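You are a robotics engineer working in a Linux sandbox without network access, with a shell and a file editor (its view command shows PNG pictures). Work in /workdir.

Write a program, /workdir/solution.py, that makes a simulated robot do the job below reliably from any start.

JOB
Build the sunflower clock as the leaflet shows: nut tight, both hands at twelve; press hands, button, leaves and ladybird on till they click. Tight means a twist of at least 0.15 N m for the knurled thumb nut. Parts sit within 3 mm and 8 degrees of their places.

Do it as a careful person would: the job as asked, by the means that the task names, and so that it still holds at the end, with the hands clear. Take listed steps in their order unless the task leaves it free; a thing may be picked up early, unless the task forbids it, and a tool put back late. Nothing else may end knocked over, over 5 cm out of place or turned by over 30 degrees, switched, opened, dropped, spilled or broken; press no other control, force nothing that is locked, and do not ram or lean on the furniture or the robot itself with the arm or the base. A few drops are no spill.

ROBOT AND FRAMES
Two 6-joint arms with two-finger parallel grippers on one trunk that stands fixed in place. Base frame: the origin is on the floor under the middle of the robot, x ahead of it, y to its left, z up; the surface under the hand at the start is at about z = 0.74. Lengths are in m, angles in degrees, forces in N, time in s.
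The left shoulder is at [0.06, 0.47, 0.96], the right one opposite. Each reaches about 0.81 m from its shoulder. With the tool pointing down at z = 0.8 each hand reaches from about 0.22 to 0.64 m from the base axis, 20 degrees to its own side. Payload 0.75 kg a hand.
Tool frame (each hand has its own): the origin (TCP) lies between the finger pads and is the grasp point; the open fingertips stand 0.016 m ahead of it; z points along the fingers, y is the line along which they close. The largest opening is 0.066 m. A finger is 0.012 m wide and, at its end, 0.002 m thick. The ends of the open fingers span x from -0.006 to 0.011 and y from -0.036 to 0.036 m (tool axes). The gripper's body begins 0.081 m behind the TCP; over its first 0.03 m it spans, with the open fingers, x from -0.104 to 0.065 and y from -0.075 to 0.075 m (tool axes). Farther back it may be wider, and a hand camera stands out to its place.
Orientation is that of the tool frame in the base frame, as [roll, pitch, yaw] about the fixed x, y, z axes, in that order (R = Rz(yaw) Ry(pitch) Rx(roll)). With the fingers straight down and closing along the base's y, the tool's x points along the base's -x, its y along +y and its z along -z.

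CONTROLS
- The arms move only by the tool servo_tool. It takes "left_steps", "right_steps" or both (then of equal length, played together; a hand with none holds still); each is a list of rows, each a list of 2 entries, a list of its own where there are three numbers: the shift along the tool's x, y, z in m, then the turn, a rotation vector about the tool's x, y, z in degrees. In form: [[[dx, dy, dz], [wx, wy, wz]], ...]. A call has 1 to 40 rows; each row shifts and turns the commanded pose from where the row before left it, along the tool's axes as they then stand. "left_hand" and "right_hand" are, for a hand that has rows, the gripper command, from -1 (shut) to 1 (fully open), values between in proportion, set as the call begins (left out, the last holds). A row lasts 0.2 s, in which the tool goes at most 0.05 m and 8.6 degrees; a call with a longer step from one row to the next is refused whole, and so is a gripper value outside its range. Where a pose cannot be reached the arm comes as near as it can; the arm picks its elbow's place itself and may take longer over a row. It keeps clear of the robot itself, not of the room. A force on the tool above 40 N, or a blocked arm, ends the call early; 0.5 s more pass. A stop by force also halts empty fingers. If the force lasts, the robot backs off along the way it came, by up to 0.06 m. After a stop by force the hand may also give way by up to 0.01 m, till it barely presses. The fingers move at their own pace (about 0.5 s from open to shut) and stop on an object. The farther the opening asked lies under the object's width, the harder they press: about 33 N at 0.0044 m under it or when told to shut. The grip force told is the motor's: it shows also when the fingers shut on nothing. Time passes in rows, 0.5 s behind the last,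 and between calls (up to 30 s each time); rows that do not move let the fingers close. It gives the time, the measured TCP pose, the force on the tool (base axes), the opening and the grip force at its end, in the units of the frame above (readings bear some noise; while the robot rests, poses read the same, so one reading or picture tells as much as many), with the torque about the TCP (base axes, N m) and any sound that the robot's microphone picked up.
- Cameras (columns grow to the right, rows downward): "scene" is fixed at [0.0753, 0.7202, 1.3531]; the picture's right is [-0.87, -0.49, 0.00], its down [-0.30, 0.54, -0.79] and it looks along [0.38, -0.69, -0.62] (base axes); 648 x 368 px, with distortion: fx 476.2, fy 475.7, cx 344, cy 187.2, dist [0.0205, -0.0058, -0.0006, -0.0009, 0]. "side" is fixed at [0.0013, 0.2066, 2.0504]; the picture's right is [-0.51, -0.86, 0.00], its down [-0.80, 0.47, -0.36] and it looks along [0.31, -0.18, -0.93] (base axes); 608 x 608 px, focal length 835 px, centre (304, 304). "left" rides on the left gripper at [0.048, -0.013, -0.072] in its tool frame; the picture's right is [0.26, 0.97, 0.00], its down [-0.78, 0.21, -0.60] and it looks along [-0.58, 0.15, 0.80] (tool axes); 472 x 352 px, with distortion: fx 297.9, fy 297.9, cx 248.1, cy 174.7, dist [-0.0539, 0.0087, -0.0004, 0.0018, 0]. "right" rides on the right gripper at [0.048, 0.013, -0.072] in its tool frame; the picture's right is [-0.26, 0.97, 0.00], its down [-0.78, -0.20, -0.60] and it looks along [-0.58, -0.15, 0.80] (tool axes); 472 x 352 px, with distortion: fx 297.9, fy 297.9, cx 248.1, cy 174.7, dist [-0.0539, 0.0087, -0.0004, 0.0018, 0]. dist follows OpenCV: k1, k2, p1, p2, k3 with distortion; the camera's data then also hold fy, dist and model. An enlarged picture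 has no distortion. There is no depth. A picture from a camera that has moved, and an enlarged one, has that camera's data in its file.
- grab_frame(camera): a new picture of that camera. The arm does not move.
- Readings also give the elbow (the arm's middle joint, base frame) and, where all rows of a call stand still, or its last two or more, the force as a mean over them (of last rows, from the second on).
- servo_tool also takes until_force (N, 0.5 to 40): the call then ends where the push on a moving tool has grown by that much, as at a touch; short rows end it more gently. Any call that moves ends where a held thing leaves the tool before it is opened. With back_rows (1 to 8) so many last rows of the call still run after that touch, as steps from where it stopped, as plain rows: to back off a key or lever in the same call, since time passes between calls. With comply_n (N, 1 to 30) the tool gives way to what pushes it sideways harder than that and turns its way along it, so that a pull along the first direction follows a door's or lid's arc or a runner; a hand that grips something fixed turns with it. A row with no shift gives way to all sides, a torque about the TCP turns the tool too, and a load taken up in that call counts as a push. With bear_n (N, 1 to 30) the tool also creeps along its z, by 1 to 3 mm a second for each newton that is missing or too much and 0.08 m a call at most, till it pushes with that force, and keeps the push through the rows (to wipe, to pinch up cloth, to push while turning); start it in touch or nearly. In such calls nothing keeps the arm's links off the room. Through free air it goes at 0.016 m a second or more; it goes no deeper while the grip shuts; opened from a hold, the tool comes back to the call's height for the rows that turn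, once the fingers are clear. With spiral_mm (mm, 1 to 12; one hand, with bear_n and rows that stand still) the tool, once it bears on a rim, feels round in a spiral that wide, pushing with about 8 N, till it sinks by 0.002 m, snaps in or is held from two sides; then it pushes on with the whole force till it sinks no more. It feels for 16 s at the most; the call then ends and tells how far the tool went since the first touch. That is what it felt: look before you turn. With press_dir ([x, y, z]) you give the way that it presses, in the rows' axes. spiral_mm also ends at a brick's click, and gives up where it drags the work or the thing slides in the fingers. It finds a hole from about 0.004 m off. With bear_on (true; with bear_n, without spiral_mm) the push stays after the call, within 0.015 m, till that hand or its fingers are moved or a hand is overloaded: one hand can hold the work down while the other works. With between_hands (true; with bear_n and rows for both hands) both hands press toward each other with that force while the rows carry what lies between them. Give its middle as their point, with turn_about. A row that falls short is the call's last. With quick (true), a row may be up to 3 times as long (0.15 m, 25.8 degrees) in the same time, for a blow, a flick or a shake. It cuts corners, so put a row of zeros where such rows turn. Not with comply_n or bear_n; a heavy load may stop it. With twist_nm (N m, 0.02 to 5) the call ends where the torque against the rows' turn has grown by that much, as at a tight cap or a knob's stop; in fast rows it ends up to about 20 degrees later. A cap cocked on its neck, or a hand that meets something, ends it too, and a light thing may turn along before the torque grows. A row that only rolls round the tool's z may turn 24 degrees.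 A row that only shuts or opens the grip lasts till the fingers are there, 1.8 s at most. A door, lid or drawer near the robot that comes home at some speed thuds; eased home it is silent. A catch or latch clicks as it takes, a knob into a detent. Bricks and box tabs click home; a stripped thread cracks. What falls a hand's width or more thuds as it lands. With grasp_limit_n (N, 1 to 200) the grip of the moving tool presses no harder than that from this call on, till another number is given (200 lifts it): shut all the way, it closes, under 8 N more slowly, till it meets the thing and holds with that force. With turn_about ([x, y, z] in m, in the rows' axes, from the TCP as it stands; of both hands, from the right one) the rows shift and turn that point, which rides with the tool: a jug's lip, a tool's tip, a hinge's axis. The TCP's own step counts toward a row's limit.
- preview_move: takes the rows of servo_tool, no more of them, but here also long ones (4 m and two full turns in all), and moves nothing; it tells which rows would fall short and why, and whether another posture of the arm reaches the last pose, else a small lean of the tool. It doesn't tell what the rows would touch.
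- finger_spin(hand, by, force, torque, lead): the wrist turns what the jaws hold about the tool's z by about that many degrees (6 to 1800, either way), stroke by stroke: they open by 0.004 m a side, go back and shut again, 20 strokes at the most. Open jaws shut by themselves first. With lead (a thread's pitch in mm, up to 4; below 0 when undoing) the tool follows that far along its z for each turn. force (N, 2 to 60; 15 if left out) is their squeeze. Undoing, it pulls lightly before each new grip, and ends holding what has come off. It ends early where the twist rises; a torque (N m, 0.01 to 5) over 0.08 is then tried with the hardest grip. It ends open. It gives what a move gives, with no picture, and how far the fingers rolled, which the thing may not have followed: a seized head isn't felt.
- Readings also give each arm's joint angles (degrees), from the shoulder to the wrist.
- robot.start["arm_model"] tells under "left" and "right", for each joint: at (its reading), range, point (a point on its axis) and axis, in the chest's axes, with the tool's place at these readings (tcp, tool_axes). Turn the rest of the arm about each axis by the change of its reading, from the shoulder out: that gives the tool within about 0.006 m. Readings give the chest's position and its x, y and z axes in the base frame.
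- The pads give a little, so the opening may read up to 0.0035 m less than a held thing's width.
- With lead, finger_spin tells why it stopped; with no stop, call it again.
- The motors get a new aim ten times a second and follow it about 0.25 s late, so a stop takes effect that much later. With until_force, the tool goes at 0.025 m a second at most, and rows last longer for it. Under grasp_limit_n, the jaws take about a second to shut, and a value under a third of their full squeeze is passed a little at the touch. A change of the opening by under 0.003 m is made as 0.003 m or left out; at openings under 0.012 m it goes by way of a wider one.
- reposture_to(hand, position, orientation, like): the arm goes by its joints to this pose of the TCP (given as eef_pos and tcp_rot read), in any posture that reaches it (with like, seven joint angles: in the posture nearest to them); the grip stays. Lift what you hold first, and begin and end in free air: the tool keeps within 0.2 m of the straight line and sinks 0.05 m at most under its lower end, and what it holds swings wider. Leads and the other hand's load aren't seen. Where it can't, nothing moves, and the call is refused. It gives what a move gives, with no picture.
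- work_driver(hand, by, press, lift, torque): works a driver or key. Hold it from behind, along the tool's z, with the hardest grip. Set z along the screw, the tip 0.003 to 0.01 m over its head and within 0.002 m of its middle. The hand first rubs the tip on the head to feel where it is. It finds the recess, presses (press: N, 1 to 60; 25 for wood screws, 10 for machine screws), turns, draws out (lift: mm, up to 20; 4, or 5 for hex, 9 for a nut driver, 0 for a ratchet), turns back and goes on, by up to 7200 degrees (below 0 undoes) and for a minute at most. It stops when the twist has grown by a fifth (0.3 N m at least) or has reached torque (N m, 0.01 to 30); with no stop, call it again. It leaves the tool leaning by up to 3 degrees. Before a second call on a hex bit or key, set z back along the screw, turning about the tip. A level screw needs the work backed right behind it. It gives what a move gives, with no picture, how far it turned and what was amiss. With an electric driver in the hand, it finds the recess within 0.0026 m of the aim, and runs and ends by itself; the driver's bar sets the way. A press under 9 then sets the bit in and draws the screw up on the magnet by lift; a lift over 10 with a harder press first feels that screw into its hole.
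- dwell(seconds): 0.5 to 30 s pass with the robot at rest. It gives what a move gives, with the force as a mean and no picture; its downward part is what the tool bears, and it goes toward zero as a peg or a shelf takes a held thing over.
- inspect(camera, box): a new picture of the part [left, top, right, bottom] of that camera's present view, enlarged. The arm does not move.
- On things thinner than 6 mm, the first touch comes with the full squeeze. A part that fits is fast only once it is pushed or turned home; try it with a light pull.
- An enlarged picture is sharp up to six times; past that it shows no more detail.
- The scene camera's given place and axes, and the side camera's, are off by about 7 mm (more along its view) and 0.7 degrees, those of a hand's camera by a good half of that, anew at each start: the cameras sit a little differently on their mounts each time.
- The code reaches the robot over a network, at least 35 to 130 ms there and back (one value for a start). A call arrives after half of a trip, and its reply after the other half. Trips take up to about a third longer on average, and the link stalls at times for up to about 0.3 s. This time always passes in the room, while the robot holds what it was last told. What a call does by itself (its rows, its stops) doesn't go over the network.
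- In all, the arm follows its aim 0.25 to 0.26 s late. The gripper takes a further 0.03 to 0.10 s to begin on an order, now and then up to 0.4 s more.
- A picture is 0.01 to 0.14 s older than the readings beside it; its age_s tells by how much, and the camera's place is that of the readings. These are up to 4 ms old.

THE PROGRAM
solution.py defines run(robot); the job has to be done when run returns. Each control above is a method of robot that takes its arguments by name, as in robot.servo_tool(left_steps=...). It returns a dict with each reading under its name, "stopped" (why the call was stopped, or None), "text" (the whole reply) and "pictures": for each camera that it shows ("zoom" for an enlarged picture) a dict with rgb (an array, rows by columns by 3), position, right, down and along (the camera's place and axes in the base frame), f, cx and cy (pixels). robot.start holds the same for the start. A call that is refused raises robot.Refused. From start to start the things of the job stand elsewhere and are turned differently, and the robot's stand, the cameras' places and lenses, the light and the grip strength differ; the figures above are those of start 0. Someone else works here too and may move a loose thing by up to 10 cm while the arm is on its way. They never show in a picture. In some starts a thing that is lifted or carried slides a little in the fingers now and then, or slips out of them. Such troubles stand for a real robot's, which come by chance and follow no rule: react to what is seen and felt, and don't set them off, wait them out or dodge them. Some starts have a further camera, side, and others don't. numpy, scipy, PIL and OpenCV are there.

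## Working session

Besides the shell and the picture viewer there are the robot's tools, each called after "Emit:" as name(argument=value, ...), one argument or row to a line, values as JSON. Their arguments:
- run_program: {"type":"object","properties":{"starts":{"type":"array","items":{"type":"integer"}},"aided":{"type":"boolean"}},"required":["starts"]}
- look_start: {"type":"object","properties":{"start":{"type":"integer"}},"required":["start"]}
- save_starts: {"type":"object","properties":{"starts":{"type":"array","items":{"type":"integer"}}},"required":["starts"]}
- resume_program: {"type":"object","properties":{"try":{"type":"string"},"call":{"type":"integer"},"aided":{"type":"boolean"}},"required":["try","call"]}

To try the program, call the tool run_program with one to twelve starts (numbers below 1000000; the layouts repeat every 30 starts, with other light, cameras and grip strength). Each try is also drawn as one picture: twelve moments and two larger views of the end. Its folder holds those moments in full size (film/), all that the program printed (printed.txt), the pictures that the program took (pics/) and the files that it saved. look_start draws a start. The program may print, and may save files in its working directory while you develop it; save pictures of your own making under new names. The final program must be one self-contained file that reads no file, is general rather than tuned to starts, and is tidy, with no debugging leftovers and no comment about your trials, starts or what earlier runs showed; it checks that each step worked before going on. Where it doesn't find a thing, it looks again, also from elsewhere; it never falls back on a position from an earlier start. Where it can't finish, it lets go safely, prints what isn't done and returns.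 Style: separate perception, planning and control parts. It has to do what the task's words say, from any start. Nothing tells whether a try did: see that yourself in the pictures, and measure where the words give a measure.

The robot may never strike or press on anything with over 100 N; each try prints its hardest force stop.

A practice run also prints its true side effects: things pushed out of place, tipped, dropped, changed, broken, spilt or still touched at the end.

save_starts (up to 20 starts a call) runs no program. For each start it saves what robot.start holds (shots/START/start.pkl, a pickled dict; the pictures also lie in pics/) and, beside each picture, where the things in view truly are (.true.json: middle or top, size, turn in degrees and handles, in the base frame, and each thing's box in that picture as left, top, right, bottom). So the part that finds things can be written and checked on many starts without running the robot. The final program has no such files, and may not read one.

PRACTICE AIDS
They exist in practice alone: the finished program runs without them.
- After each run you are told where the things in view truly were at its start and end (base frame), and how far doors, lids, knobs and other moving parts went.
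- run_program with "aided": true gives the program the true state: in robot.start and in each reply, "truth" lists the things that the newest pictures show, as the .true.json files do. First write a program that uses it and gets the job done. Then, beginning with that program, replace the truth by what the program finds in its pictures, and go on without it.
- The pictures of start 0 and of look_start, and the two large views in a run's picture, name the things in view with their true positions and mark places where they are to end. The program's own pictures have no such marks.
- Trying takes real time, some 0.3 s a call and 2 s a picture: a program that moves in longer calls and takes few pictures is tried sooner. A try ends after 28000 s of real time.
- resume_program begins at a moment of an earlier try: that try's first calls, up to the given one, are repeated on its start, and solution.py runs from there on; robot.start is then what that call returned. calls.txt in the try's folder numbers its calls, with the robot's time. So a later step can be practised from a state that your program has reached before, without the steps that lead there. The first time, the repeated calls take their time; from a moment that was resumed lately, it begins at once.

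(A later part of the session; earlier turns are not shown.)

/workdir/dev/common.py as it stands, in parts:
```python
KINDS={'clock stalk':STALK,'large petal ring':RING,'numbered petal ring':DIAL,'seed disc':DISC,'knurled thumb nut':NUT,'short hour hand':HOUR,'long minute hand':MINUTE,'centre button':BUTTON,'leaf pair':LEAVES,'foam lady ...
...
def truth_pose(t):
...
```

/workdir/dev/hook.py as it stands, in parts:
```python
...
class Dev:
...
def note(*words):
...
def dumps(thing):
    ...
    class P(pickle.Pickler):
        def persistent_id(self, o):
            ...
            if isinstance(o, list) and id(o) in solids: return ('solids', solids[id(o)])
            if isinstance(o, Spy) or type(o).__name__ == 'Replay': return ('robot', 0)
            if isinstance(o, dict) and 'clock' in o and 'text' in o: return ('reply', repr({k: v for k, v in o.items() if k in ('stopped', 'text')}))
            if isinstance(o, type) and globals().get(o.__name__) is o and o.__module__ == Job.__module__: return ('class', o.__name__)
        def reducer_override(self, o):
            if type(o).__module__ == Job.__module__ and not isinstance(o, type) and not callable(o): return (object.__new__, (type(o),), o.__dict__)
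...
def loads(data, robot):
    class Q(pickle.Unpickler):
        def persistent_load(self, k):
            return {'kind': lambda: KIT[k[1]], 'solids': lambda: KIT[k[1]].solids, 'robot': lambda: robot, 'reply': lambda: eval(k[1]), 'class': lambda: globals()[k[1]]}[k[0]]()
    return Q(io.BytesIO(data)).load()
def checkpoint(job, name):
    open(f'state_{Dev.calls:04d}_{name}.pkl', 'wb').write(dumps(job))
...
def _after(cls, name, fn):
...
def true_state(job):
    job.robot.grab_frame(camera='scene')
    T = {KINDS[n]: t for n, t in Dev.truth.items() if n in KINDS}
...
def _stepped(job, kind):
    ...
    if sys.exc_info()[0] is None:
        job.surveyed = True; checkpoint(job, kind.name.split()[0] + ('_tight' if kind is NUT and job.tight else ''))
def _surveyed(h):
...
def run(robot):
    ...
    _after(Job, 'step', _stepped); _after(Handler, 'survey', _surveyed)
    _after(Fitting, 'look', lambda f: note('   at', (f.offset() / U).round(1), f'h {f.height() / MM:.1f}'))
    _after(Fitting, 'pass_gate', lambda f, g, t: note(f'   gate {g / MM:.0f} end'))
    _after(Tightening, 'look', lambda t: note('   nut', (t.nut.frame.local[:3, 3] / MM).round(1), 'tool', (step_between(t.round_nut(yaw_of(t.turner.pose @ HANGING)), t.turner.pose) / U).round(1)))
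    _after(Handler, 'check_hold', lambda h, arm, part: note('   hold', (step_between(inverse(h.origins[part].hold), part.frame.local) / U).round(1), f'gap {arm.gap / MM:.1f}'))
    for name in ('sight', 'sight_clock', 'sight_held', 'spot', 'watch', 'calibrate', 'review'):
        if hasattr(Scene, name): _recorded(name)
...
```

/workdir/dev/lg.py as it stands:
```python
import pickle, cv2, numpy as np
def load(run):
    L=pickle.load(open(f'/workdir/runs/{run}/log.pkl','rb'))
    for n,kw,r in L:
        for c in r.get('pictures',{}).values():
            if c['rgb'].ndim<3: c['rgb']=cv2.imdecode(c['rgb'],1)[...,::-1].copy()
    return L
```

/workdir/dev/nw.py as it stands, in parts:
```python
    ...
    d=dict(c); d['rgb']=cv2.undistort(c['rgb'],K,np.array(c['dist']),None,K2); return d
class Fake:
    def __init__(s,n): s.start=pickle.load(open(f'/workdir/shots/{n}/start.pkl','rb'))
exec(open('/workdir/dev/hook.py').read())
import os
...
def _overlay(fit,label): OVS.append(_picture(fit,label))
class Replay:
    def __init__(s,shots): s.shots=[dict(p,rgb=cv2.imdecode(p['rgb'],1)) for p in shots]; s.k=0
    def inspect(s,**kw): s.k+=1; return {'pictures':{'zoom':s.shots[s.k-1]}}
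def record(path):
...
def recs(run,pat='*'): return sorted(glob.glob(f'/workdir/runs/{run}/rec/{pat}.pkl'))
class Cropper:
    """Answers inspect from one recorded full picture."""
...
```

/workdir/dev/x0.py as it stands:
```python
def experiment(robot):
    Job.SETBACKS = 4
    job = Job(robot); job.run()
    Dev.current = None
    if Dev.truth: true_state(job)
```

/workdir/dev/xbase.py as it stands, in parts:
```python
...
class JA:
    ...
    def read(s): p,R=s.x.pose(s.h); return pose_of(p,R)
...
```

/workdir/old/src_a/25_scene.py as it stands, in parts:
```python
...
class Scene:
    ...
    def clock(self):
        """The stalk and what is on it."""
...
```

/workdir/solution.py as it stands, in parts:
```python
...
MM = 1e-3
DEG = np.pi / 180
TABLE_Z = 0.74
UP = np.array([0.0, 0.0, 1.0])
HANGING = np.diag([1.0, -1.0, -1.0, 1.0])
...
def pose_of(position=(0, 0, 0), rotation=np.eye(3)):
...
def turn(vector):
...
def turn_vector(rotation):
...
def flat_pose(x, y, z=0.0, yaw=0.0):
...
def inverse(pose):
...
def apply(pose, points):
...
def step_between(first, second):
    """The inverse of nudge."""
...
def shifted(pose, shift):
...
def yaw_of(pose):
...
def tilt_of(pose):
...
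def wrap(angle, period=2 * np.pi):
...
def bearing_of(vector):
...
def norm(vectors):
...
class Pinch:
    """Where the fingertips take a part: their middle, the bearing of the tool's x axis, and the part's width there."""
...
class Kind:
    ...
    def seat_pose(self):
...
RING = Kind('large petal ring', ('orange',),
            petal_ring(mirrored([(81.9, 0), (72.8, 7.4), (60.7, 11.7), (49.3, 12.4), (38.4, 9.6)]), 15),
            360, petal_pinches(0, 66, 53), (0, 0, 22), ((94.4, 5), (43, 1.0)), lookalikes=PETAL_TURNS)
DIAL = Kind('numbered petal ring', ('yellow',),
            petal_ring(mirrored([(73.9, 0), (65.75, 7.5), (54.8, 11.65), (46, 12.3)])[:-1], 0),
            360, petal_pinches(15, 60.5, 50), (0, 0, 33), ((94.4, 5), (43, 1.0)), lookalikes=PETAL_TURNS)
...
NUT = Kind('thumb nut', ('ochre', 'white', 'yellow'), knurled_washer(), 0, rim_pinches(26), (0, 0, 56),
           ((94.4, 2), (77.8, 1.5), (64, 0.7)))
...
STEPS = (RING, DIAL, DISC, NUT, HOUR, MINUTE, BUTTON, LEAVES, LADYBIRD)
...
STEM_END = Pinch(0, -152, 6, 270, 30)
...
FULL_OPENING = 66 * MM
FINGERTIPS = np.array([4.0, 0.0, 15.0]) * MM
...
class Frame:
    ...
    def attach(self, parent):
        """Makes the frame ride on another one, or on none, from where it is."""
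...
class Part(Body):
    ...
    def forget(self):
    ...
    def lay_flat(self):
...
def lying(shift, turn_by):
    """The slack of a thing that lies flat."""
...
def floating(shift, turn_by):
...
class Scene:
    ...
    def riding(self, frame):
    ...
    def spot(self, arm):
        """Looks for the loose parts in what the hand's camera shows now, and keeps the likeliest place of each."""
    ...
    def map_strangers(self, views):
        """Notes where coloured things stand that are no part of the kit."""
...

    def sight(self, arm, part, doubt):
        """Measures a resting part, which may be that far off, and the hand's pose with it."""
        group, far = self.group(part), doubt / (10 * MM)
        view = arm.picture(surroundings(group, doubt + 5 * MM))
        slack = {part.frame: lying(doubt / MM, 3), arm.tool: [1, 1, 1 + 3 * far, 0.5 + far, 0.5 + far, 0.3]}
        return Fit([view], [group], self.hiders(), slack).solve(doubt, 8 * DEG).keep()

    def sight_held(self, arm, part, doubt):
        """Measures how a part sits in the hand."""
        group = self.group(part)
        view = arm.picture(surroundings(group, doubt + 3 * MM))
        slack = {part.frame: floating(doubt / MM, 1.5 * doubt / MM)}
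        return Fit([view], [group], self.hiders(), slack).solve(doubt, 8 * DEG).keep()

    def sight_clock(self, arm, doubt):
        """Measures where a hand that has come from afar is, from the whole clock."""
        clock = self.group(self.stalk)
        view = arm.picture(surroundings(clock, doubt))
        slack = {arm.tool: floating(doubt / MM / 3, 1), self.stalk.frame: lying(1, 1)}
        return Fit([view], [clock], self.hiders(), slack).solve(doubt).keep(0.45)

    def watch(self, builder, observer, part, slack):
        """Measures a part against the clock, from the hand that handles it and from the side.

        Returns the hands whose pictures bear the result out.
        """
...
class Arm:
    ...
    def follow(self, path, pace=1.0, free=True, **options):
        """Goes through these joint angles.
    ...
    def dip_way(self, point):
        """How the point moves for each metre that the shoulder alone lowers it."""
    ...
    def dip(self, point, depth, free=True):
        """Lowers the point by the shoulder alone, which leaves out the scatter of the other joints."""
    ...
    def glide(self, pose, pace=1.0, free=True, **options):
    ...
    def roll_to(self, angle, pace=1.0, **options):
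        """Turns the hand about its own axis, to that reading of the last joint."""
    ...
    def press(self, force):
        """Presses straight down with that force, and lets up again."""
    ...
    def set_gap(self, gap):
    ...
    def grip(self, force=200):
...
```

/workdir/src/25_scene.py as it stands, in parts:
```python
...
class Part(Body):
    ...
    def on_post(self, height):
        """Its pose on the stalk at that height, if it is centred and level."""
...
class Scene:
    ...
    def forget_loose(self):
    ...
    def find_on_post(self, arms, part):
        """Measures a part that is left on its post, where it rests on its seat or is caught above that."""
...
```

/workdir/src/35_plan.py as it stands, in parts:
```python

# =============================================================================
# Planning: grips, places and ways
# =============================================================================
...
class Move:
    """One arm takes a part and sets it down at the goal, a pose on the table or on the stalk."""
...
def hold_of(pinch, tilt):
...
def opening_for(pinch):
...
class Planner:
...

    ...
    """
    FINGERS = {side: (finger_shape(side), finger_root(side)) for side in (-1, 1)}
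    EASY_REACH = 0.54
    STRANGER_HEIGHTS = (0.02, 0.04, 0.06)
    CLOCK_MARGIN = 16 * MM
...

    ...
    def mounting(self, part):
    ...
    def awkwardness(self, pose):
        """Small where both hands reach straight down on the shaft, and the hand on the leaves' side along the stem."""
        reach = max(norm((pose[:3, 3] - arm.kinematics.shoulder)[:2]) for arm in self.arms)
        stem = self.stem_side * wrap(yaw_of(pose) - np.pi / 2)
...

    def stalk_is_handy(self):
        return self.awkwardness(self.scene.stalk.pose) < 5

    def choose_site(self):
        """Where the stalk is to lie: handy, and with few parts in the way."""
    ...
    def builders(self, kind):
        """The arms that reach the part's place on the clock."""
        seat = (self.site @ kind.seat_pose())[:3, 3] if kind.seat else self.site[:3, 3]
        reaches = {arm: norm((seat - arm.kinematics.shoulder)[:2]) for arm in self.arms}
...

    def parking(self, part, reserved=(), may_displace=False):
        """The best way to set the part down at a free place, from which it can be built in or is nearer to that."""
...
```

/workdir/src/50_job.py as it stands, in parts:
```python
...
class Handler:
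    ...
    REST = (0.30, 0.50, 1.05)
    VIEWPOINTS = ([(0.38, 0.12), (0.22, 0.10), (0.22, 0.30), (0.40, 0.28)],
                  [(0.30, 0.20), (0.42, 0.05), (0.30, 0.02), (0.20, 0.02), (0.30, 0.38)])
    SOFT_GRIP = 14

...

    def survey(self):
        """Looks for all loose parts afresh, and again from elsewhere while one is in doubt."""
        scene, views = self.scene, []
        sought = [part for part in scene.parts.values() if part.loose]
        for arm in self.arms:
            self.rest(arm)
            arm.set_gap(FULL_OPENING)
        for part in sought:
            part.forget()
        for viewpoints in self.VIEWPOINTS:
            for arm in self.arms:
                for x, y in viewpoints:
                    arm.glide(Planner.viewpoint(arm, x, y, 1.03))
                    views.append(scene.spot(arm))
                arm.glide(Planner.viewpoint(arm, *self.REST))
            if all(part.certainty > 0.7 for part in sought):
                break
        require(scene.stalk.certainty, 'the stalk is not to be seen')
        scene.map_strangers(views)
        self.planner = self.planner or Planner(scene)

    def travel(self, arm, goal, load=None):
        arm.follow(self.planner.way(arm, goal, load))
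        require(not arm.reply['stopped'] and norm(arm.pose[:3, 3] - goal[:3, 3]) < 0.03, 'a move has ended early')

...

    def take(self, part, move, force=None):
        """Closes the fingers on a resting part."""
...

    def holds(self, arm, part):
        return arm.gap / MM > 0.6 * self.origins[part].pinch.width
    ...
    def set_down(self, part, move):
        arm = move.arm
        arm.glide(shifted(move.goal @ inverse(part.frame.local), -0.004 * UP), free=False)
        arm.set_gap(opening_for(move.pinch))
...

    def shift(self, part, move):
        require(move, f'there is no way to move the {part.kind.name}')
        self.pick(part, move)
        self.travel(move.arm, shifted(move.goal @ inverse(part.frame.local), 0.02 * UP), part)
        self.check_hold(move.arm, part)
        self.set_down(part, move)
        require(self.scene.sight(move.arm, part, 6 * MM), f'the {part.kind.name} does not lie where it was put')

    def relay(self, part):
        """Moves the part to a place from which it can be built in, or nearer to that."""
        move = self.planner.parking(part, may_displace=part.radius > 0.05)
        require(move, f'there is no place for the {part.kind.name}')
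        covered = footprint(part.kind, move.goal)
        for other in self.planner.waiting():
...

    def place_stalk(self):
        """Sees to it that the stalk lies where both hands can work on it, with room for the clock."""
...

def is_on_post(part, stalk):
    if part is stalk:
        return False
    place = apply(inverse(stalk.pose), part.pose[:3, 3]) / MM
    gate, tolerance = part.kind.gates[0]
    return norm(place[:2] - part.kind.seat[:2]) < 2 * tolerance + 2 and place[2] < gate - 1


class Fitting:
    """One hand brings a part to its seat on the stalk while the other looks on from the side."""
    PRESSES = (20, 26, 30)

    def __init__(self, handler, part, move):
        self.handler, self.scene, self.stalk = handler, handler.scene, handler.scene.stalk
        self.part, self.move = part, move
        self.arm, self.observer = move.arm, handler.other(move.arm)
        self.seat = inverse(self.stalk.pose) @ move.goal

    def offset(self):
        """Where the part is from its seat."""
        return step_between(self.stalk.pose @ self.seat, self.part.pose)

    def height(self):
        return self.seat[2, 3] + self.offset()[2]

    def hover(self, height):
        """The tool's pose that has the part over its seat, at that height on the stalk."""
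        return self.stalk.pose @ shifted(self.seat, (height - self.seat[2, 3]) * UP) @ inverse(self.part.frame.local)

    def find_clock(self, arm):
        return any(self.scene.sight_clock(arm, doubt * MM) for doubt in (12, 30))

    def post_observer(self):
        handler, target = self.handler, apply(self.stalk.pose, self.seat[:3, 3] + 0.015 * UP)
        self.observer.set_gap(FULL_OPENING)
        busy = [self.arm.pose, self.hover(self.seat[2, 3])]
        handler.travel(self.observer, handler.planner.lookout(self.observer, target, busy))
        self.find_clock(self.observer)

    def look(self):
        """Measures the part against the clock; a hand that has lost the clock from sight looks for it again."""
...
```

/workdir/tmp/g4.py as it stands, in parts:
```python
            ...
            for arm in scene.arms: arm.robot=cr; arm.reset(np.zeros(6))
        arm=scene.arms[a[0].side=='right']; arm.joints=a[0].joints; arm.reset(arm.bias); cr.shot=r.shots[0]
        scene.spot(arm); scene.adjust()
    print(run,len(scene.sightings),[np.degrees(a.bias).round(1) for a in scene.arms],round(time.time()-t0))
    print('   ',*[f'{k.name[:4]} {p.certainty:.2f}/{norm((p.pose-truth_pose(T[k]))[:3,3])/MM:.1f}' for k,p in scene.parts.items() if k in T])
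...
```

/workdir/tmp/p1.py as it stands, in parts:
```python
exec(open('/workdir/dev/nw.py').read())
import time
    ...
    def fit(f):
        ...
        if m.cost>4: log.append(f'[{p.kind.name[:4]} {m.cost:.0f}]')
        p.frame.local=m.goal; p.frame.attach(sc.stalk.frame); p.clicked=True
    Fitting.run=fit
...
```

```bash
cd /workdir; python3 - <<'E'
J='/workdir/src/50_job.py'
s=open(J).read()
def sub(old,new,count=1):
    global s
    assert s.count(old)>=1,old[:70]; s=s.replace(old,new,count)
def between(a,b,new):
    global s
    i=s.index(a); j=s.index(b,i) if b else len(s); s=s[:i]+new+s[j:]
between("    VIEWPOINTS = (","    SOFT_GRIP",'''    VIEWPOINTS = ([(0.40, 0.28, 1.03), (0.22, 0.30, 1.03), (0.22, 0.10, 1.03), (0.38, 0.12, 1.03),
                   (0.42, 0.18, 0.97, 90), (0.28, 0.06, 0.93, 20)],
                  [(0.30, 0.38, 1.03), (0.30, 0.20, 1.03, -30), (0.42, 0.05, 1.03), (0.20, 0.02, 1.03),
                   (0.30, 0.25, 1.0, 60)])
''')
between("    def survey(self):","    def travel(",'''    def survey(self):
        """Looks for all loose parts afresh, and again from elsewhere while one is in doubt."""
        scene = self.scene
        for arm in self.arms:
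            self.rest(arm)
            arm.set_gap(FULL_OPENING)
        scene.forget_loose()
        for viewpoints in self.VIEWPOINTS:
            for arm in self.arms:
                for viewpoint in viewpoints:
                    arm.glide(Planner.viewpoint(arm, *viewpoint))
                    scene.spot(arm)
                arm.glide(Planner.viewpoint(arm, *self.REST))
            if all(part.certainty > 0.7 for part in scene.parts.values() if part.loose):
                break
        require(scene.stalk.certainty, 'the stalk is not to be seen')
        scene.biases_known = True
        scene.map_strangers()
        self.planner = self.planner or Planner(scene)

''')
sub('''        arm.follow(self.planner.way(arm, goal, load))
        require(not arm.reply''','''        arm.reset(arm.bias)
        arm.follow(self.planner.way(arm, goal, load))
        require(not arm.reply''')
between("    def take(self","    def holds(",'''    def sight(self, arm, part, doubt):
        return self.scene.sight(arm, part, doubt) or self.scene.sight(arm, part, 2.5 * doubt)

    def take(self, part, move, force=None):
        """Closes the fingers on a resting part."""
        arm, name = move.arm, part.kind.name
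        self.rest(self.other(arm))
        self.travel(arm, shifted(part.pose @ move.hold, 0.07 * UP))
        arm.set_gap(opening_for(move.pinch))
        require(self.sight(arm, part, 10 * MM), f'the {name} is not where it was')
        arm.settle(shifted(part.pose @ move.hold, 0.02 * UP), FINGERTIPS, 2 * MM, 6 * MM)
        require(self.sight(arm, part, 3 * MM), f'the {name} is lost from sight')
        for _ in range(4):
            arm.settle(part.pose @ move.hold, FINGERTIPS, 0.9 * MM, MM)
            self.sight(arm, part, 2 * MM)
            error = apply(inverse(part.pose @ move.hold) @ arm.pose, FINGERTIPS) - FINGERTIPS
            if np.abs(error).max() < 1.3 * MM:
                break
        arm.grip(force or (self.SOFT_GRIP if move.pinch.width > 45 else 200))
        require(-6 < arm.gap / MM - move.pinch.width < 3, f'the fingers have missed the {name}')
        self.scene.sight(arm, part, 3 * MM)
        self.origins[part] = replace(move, goal=part.pose)
        part.frame.attach(arm.tool)

''')
sub("-0.004 * UP), free=False)","-0.004 * UP), 0.3, free=False)")
between("    def shift(self","    def relay(",'''    def shift(self, part, move):
        """Carries the part to the goal; the stalk is slid there once it bears other parts."""
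        require(move, f'there is no way to move the {part.kind.name}')
        if self.scene.riding(part.frame):
            self.take(part, move)
        else:
            self.pick(part, move)
            self.travel(move.arm, shifted(move.goal @ inverse(part.frame.local), 0.02 * UP), part)
            self.check_hold(move.arm, part)
        self.set_down(part, move)
        require(self.sight(move.arm, part, 6 * MM), f'the {part.kind.name} does not lie where it was put')

''')
between("    def place_stalk(self","# =============================================================================\n# Control: putting",'''    def place_stalk(self, kind):
        """Sees to it that the stalk lies where the hands can do that step, with room for the clock."""
        planner, stalk = self.planner, self.scene.stalk
        for _ in range(4):
            if planner.stalk_is_handy(kind):
                break
            planner.choose_site()
            self.make_room(planner.CLOCK_MARGIN)
            move = planner.transfer(stalk, [planner.site], (0, 15, 25, 33))
            if self.scene.riding(stalk.frame) or (move and move.cost < 14):
                self.shift(stalk, move)
            else:
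                self.relay(stalk)
        require(planner.stalk_is_handy(kind), 'the stalk lies out of reach')
        planner.site = stalk.pose
        self.make_room(planner.CLOCK_MARGIN / 2)

    def let_go(self, arm):
        """Frees the hand: a part that is on its post or on the table stays there, any other goes back to where it lay."""
        for part in self.scene.riding(arm.tool):
            origin = self.origins[part]
            if not self.holds(arm, part):
                part.forget()
            elif is_on_post(part, self.scene.stalk):
                part.frame.attach(self.scene.stalk.frame)
            elif part.pose[2, 3] < TABLE_Z + 6 * MM:
                part.lay_flat()
            else:
                arm.follow(self.planner.way(arm, shifted(origin.goal @ inverse(part.frame.local), 0.02 * UP), part))
                self.set_down(part, origin)
        arm.set_gap(min(arm.gap + 10 * MM, FULL_OPENING))
        arm.glide(shifted(arm.pose, UP * max(TABLE_Z + 0.14 - arm.pose[2, 3], 0)))


''')
between("def is_on_post(",None,'''def is_on_post(part, stalk):
    place = apply(inverse(stalk.pose), part.pose[:3, 3]) / MM
    return part is not stalk and norm(place[:2] - part.kind.seat[:2]) < 4 and place[2] < part.kind.gates[0] - 1


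def is_home(part, above):
    """Whether a part on its post sits as the leaflet shows, and at most that far above where it should rest."""
    kind, pose = part.kind, part.frame.local
    offset = pose[:3, 3] - part.on_post(kind.rest * MM)[:3, 3]
    turned_by = wrap(yaw_of(pose), kind.period * DEG) if kind.period else 0
    return (norm(offset[:2]) < 2.2 * MM and -2.5 * MM < offset[2] < above and abs(turned_by) < 5 * DEG
            and tilt_of(pose) < (3.5 if part.radius > 0.025 else 7) * DEG)


class Fitting:
    """One hand brings a part to its seat on the stalk while the other looks on from the side."""
    PRESSES = (20, 26, 30)

    def __init__(self, handler, part, move):
        self.handler, self.scene, self.stalk = handler, handler.scene, handler.scene.stalk
        self.part, self.move = part, move
        self.arm, self.observer = move.arm, handler.other(move.arm)
        self.seat = inverse(self.stalk.pose) @ move.goal
        self.clicks = self.arm.clicks

    def offset(self):
        """Where the part is from its seat."""
        return step_between(self.stalk.pose @ self.seat, self.part.pose)

    def height(self):
        return self.seat[2, 3] + self.offset()[2]

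    def hole(self):
        """The foot of the part's hole in the tool's frame."""
        return self.part.frame.local[:3, 3]

    def has_clicked(self):
        return self.arm.clicks > self.clicks

    def hover(self, height):
        """The tool's pose that has the part over its seat, at that height on the stalk."""
        return self.stalk.pose @ shifted(self.seat, (height - self.seat[2, 3]) * UP) @ inverse(self.part.frame.local)

    def post_observer(self):
        handler, target = self.handler, apply(self.stalk.pose, self.seat[:3, 3] + 0.015 * UP)
        self.observer.set_gap(FULL_OPENING)
        busy = [self.arm.pose, self.hover(self.seat[2, 3])]
        handler.travel(self.observer, handler.planner.lookout(self.observer, target, busy))
        self.scene.sight(self.observer, self.stalk, 6 * MM, lying(0.5, 0.3))

    def droops(self):
        """The poses that the part takes if it swings about the line between the fingertips."""
        return [pose_of(FINGERTIPS, turn((0, angle * DEG, 0))) @ pose_of(-FINGERTIPS) @ self.part.frame.local
                for angle in ((3, -3, 7, -7) if self.part.kind in (RING, DIAL) else ())]

    def look(self):
        """Measures the part against the clock; a hand that has lost the clock from sight looks for it again."""
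        arms = (self.arm, self.observer)
        for slack in (floating(0.4, 0.8), floating(2, 4)):
            witnesses = self.scene.watch(arms, self.part, slack, self.droops())
            if witnesses == arms:
                break
            for arm in set(arms).difference(witnesses):
                self.scene.sight(arm, self.stalk, 12 * MM, lying(0.5, 0.3) if witnesses else None)
        require(self.handler.holds(self.arm, self.part), f'the {self.part.kind.name} has slipped out')
        return witnesses

    def run(self):
        handler, part, arm = self.handler, self.part, self.arm
        if part.loose:
            handler.pick(part, self.move)
            handler.travel(arm, self.hover((part.kind.gates[0] + 18) * MM), part)
            handler.check_hold(arm, part)
            require(handler.sight(arm, self.stalk, 10 * MM), 'the stalk is not where it was')
        else:
            handler.take(part, self.move)
        self.post_observer()
        require(self.look(), f'the {part.kind.name} is lost from sight')
        for gate in part.kind.gates:
            self.pass_gate(gate * MM)
        self.lower()
        for force in self.PRESSES:
            if part.kind.clicks and not self.has_clicked():
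                arm.press(force)
                self.look()
        self.release()

    def pass_gate(self, gate):
        """Takes the part down past a tip or a shoulder of the post, feeling for the hole where it is caught."""
        past = gate - (3 if self.part.kind in (RING, DIAL) else 1.5) * MM
        for attempt in range(8):
            if self.height() < past:
                return
            if attempt % 2 == 0 and (attempt or self.height() > gate + MM):
                self.aim(gate)
            self.arm.dip(self.hole(), self.height() - gate + 6 * MM, free=False)
            if attempt or self.height() > past:
                self.arm.feel(self.hole(), (2.2 + 0.2 * attempt) * MM, 2 * MM)
            require(self.look(), f'the {self.part.kind.name} is lost from sight')
        require(self.height() < past, f'the {self.part.kind.name} does not go on')

    def aim(self, gate):
        """Brings the hole just above the gate, to where a dip of the arm takes it through."""
        def goal():
            return shifted(self.hover(gate), -3 * MM * self.arm.dip_way(self.hole()))

        if self.height() > gate + 10 * MM:
            self.arm.settle(shifted(goal(), 3 * MM * UP), self.hole(), 1.5 * MM, 3 * MM)
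            self.look()
        self.arm.settle(goal(), self.hole(), 0.6 * MM, 1.8 * MM)

    def lower(self):
        """Takes the part down till it rests, and turns it the right way."""
        rest = self.part.kind.rest * MM
        for _ in range(3):
            if self.height() < rest + 2.5 * MM and abs(self.offset()[5]) < 1.5 * DEG:
                return
            self.arm.glide(self.hover(min(rest - 2 * MM, self.height())), 0.25, free=False)
            if not self.look():
                return

    def release(self):
        """Lets go, and measures where the part has come to rest."""
        arms, part = (self.arm, self.observer), self.part
        self.arm.set_gap((self.move.pinch.width + 8) * MM)
        part.frame.attach(self.stalk.frame)
        self.arm.glide(shifted(self.arm.pose, 0.03 * UP), 0.5)
        if not (self.scene.find_on_post(arms, part) or self.scene.sight(self.arm, part, 10 * MM)):
            part.forget()
            raise Setback(f'the {part.kind.name} is not on its post')
        if is_home(part, (0.7 if part.kind.clicks and not self.has_clicked() else 1.8) * MM):
            part.frame.anchor = part.on_post(part.kind.rest * MM)


# =============================================================================
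# Control: running the nut down
# =============================================================================

class Tightening:
    """One hand holds the stalk by its stem, and the other turns the nut, stroke by stroke."""
    STROKES = 24
    SWING = 135 * DEG
    TWIST = 0.25

    def __init__(self, handler):
        self.handler, self.scene = handler, handler.scene
        self.stalk, self.nut = self.scene.stalk, self.scene.parts[NUT]
        stem = apply(self.stalk.pose, np.array([STEM_END.x, STEM_END.y, 0]) * MM)
        self.holder, self.turner = sorted(handler.arms, key=lambda arm: norm(arm.kinematics.shoulder - stem))

    def look(self):
        arms, nut = (self.turner, self.holder), self.nut
        for _ in range(2):
            if self.scene.watch(arms, nut, [0.3, 0.3, 1, 0.3, 0.3, 5]):
                nut.frame.anchor = nut.on_post(NUT.seat[2] * MM + np.clip(self.gap(), 0, NUT.thread * MM))
                return
            for arm in arms:
                self.scene.sight(arm, self.stalk, 10 * MM)
        raise Setback('the thumb nut is lost from sight')

    def gap(self):
        """How far the nut is from the disc."""
        return self.nut.frame.local[2, 3] - NUT.seat[2] * MM

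    def round_nut(self, yaw):
        """The tool's pose that has the nut between the fingertips and on the wrist's axis."""
        hold = hold_of(Pinch(3, 0, max(3 - self.gap() / MM, 1.5), 0, 26), 0)
        return flat_pose(*self.nut.pose[:3, 3], yaw) @ hold

    def centre(self):
        turner = self.turner
        for _ in range(3):
            self.look()
            goal = self.round_nut(yaw_of(turner.pose @ HANGING))
            miss = norm(apply(goal, FINGERTIPS) - apply(turner.pose, FINGERTIPS))
            turner.settle(goal, FINGERTIPS, MM, 1.2 * MM)
            if miss < 5 * MM:
                return

    def stroke(self):
        """Turns the nut as far as the wrist goes; returns whether the twist has stopped it."""
        turner = self.turner
        turner.roll_to(-self.SWING)
        self.centre()
        turner.grip()
        if turner.gap > 20 * MM:
            turner.roll_to(self.SWING, twist_nm=self.TWIST)
        stopped = turner.gap > 20 * MM and 'torque' in (turner.reply['stopped'] or '')
        turner.set_gap(40 * MM)
        return stopped

    def run(self):
        handler, holder, turner = self.handler, self.holder, self.turner
        handler.take(self.stalk, Move(0, holder, STEM_END, hold_of(STEM_END, 42)), handler.SOFT_GRIP)
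        facing = bearing_of(turner.kinematics.shoulder - self.nut.pose[:3, 3])
        handler.travel(turner, shifted(self.round_nut(facing), 0.06 * UP))
        turner.set_gap(40 * MM)
        require(self.scene.sight(turner, self.stalk, 6 * MM, lying(0.5, 0.3)), 'the stalk is not where it was')
        turner.settle(shifted(self.round_nut(facing), 0.015 * UP), FINGERTIPS, 2 * MM, 4 * MM)
        tight = any(self.stroke() and self.gap() < 1.5 * MM for _ in range(self.STROKES))
        require(tight, 'the thumb nut does not get tight')
        self.nut.frame.local = self.nut.frame.anchor = self.nut.on_post(NUT.seat[2] * MM)
        for arm in (turner, holder):
            handler.let_go(arm)


# =============================================================================
# Control: the job
# =============================================================================

class Job:
    SETBACKS = 10

    def __init__(self, robot):
        self.troubles = (Setback, robot.Refused)
        self.handler = Handler(robot)
        self.scene = self.handler.scene
        self.tight = False

    def undone(self):
        return [kind for kind in STEPS if not self.scene.parts[kind].seated or (kind is NUT and not self.tight)]

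    def build_in(self, part):
        handler = self.handler
        require(part.certainty, f'the {part.kind.name} is not to be seen')
        for attempt in range(4):
            move = handler.planner.mounting(part)
            if not part.loose or (move and move.cost < 7 + 2 * attempt):
                break
            handler.relay(part)
        for _ in range(3):
            move = handler.planner.mounting(part)
            require(move, f'the {part.kind.name} lies out of reach')
            Fitting(handler, part, move).run()
            if part.seated:
                return
        raise Setback(f'the {part.kind.name} is not home')

    def step(self, kind):
        part = self.scene.parts[kind]
        self.handler.place_stalk(kind)
        if part.seated:
            Tightening(self.handler).run()
            self.tight = True
        else:
            self.build_in(part)

    def attempt(self, action, *arguments):
        """Runs the action; returns whether it went well, and says so if it did not."""
        try:
            action(*arguments)
        except self.troubles as trouble:
            print(f'Setback: {trouble}.')
            return False
        return True

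    def build(self):
        self.handler.survey()
        while self.undone():
            self.step(self.undone()[0])

    def run(self):
        handler = self.handler
        for arm in handler.arms:
            self.attempt(handler.calibrate, arm)
        for _ in range(self.SETBACKS):
            if self.attempt(self.build):
                break
            for arm in handler.arms:
                self.attempt(handler.let_go, arm)
        for arm in handler.arms:
            self.attempt(handler.rest, arm)
        undone = ', '.join(kind.name for kind in self.undone())
        print(f'Not done: {undone}.' if undone else 'The clock is built.')


def run(robot):
    Job(robot).run()
''')
open(J,'w').write(s)
P='/workdir/src/35_plan.py'; s=open(P).read()
between("    def stalk_is_handy(","    def choose_site",'''    def reaches(self, site, kind):
        """How far each arm has to reach for the part's place on a clock that lies there."""
        seat = apply(site, np.array(kind.seat or (0, 0, 0)) * MM)
        return {arm: norm((seat - arm.kinematics.shoulder)[:2]) for arm in self.arms}

    def stalk_is_handy(self, kind):
        """Whether the stalk lies well for that step. After the nut, one hand's reach is enough."""
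        if STEPS.index(kind) > STEPS.index(NUT):
            return min(self.reaches(self.scene.stalk.pose, kind).values()) < self.FAR_REACH
        return self.awkwardness(self.scene.stalk.pose) < 5

''')
between("        seat = (self.site @ kind.seat_pose())","    def parking",'''        reaches = self.reaches(self.site, kind)
        return [arm for arm in self.arms if reaches[arm] < max(min(reaches.values()), self.FAR_REACH) + MM]

''')
sub("    EASY_REACH = 0.54\n","    EASY_REACH, FAR_REACH = 0.54, 0.57\n")
sub("reach = max(norm((pose[:3, 3] - arm.kinematics.shoulder)[:2]) for arm in self.arms)","reach = max(self.reaches(pose, NUT).values())")
open(P,'w').write(s)

H='/workdir/dev/hook.py'; s=open(H).read()
sub("            if isinstance(o, Spy) or type(o).__name__ == 'Replay': return ('robot', 0)\n","            if isinstance(o, Spy) or type(o).__name__ == 'Replay': return ('robot', 0)\n            if isinstance(o, ColourView): return ('none', 0)\n            if isinstance(o, type) and o.__name__ == 'Refused': return ('refused', 0)\n")
sub("'robot': lambda: robot,","'robot': lambda: robot, 'none': lambda: None, 'refused': lambda: robot.Refused,")
s=s.replace("job.robot.grab_frame","job.handler.arms[0].robot.grab_frame")
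sub("        job.surveyed = True; checkpoint","        checkpoint")
sub("lambda f, g, t: note(f'   gate {g / MM:.0f} end'))","lambda f, g: note(f'   gate {g / MM:.0f} end'))\n    _after(Arm, 'settle', lambda a, goal, point, *t: note('   settled', ((apply(a.pose, point) - apply(goal, point)) / MM).round(1), f'{norm(turn_vector(inverse(goal) @ a.pose)) / DEG:.1f}'))\n    _after(Arm, 'feel', lambda a, *t: note('   felt'))\n    _after(Scene, 'find_on_post', lambda s, arms, p: note('   on post', (p.frame.local[:3, 3] / MM).round(1), f'yaw {yaw_of(p.frame.local) / DEG:.1f} tilt {tilt_of(p.frame.local) / DEG:.1f}'))")
sub("f'h {f.height() / MM:.1f}'))","f'h {f.height() / MM:.1f}', 'corr', *[(step_between(a.tool.anchor, a.pose) / U).round(1) for a in (f.arm, f.observer)]))")
sub("'sight', 'sight_clock', 'sight_held'","'sight', 'sight_held'")
open(H,'w').write(s)
N='/workdir/dev/nw.py'; s=open(N).read()
sub("class Fake:\n","class Fake:\n    Refused=KeyError\n")
sub("class Replay:\n","class Replay:\n    Refused=KeyError\n")
open(N,'w').write(s)
Q='/workdir/tmp/p1.py'; s=open(Q).read()
sub("p.clicked=True","p.frame.anchor=p.frame.local")
open(Q,'w').write(s)
E
dev/build.sh dev/x0.py; python3 -m pyflakes solution.py 2>/dev/null | head; time python3 tmp/p1.py 0 3 13 22 26
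```

```text
2346 solution.py
0 [0.31 0.  ] 103 thum:r0/1 butt:r0/1 stal:l0/2 3s
3 [0.32 0.  ] 103 thum:r0/1 butt:r0/1 stal:l0/2 seed:l25/2 leav:l33/9 4s
13 [0.35 0.  ] 103 thum:l0/2 hour:r0/2 butt:r0/3 stal:l0/2 numb:r15/4 numb:r15/4 numb:r15/4 [numb 11] seed:l33/3 10s
22 [0.32 0.  ] 103 thum:r0/1 lady:l0/1 stal:l0/2 hour:r25/57 hour:r33/8 butt:l15/1 leav:l33/12 6s
26 [0.35 0.  ] 103 butt:r0/0 leav:l0/0 stal:l15/5 [numb 4] lady:r15/13 lady:l25/4 4s
real	0m28.214s
user	0m26.047s
sys	0m1.965s
```

```bash
cd /workdir; cat > tmp/g4.py <<'E'
exec(open('/workdir/dev/nw.py').read())
import time
Dev.log=open('/dev/null','w')
for run in sys.argv[1:]:
    scene=None; cr=Cropper(); last=0; t0=time.time()
    for f in recs(run,'*spot*'):
        n=int(os.path.basename(f)[:4])
        if n>100: break
        name,sc,a,k,r,truth=record(f); T={KINDS[m]:t for m,t in truth.items() if m in KINDS}
        if scene is None:
            scene=Job(Fake(int(run.split('start')[1]))).scene
            for arm,old in zip(scene.arms,sc.arms): arm.robot=cr; arm.camera.local=old.camera.local
        arm=scene.arms[a[0].side=='right']; arm.joints=a[0].joints; arm.reset(arm.bias); cr.shot=r.shots[0]
        scene.spot(arm)
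    scene.map_strangers()
    print(run,len(scene.sightings),[np.degrees(a.bias).round(1) for a in scene.arms],round(time.time()-t0),len(scene.strangers))
    print('   ',*[f'{k.name[:4]} {p.certainty:.2f}/{norm((p.pose-truth_pose(T[k]))[:3,3])/MM:.1f}' for k,p in scene.parts.items() if k in T])
    print('   ',*[f'{s.arm.side[0]}{s.part.kind.name[:3]}{s.certainty:.2f}' for s in scene.sightings if s.part.radius>0.05])
E
python3 tmp/g4.py 023_start5 023_start0
```

```text
023_start5 23 [array([ 1.5,  0.2,  0.2, -2.7, -1.2, -0.7]), array([-0.4,  0. ,  0.2,  0.7,  0.2, -3.8])] 15 7246
    stal 0.84/1.3 larg 0.83/1.6 numb 0.82/0.2 seed 0.54/0.2 thum 0.00/1759.7 hour 0.60/1.6 minu 0.61/0.9 butt 0.64/1.3 leav 0.64/1.1 lady 0.56/1.5
    lsta0.62 llar0.79 lsta0.79 llar0.51 llea0.51 llar0.54 llea0.64 llar0.83 rsta0.73 rnum0.80 rsta0.84 rnum0.66 rnum0.74 rnum0.82
023_start0 20 [array([ 0. ,  0.1,  0.1,  0.5, -1.8, -2.2]), array([ 0. ,  0.4, -0.2, -4.4, -2.2,  4.2])] 12 7710
    stal 0.74/4.8 larg 0.72/4.5 numb 0.89/20.7 seed 0.00/1780.1 thum 0.00/1780.7 hour 0.67/18.6 minu 0.67/17.3 butt 0.62/20.9 leav 0.55/5.2 lady 0.55/4.6
    lsta0.59 llea0.52 lsta0.74 llea0.51 lsta0.50 llar0.72 llea0.55 rnum0.89 rnum0.84 rnum0.63 rnum0.86
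```

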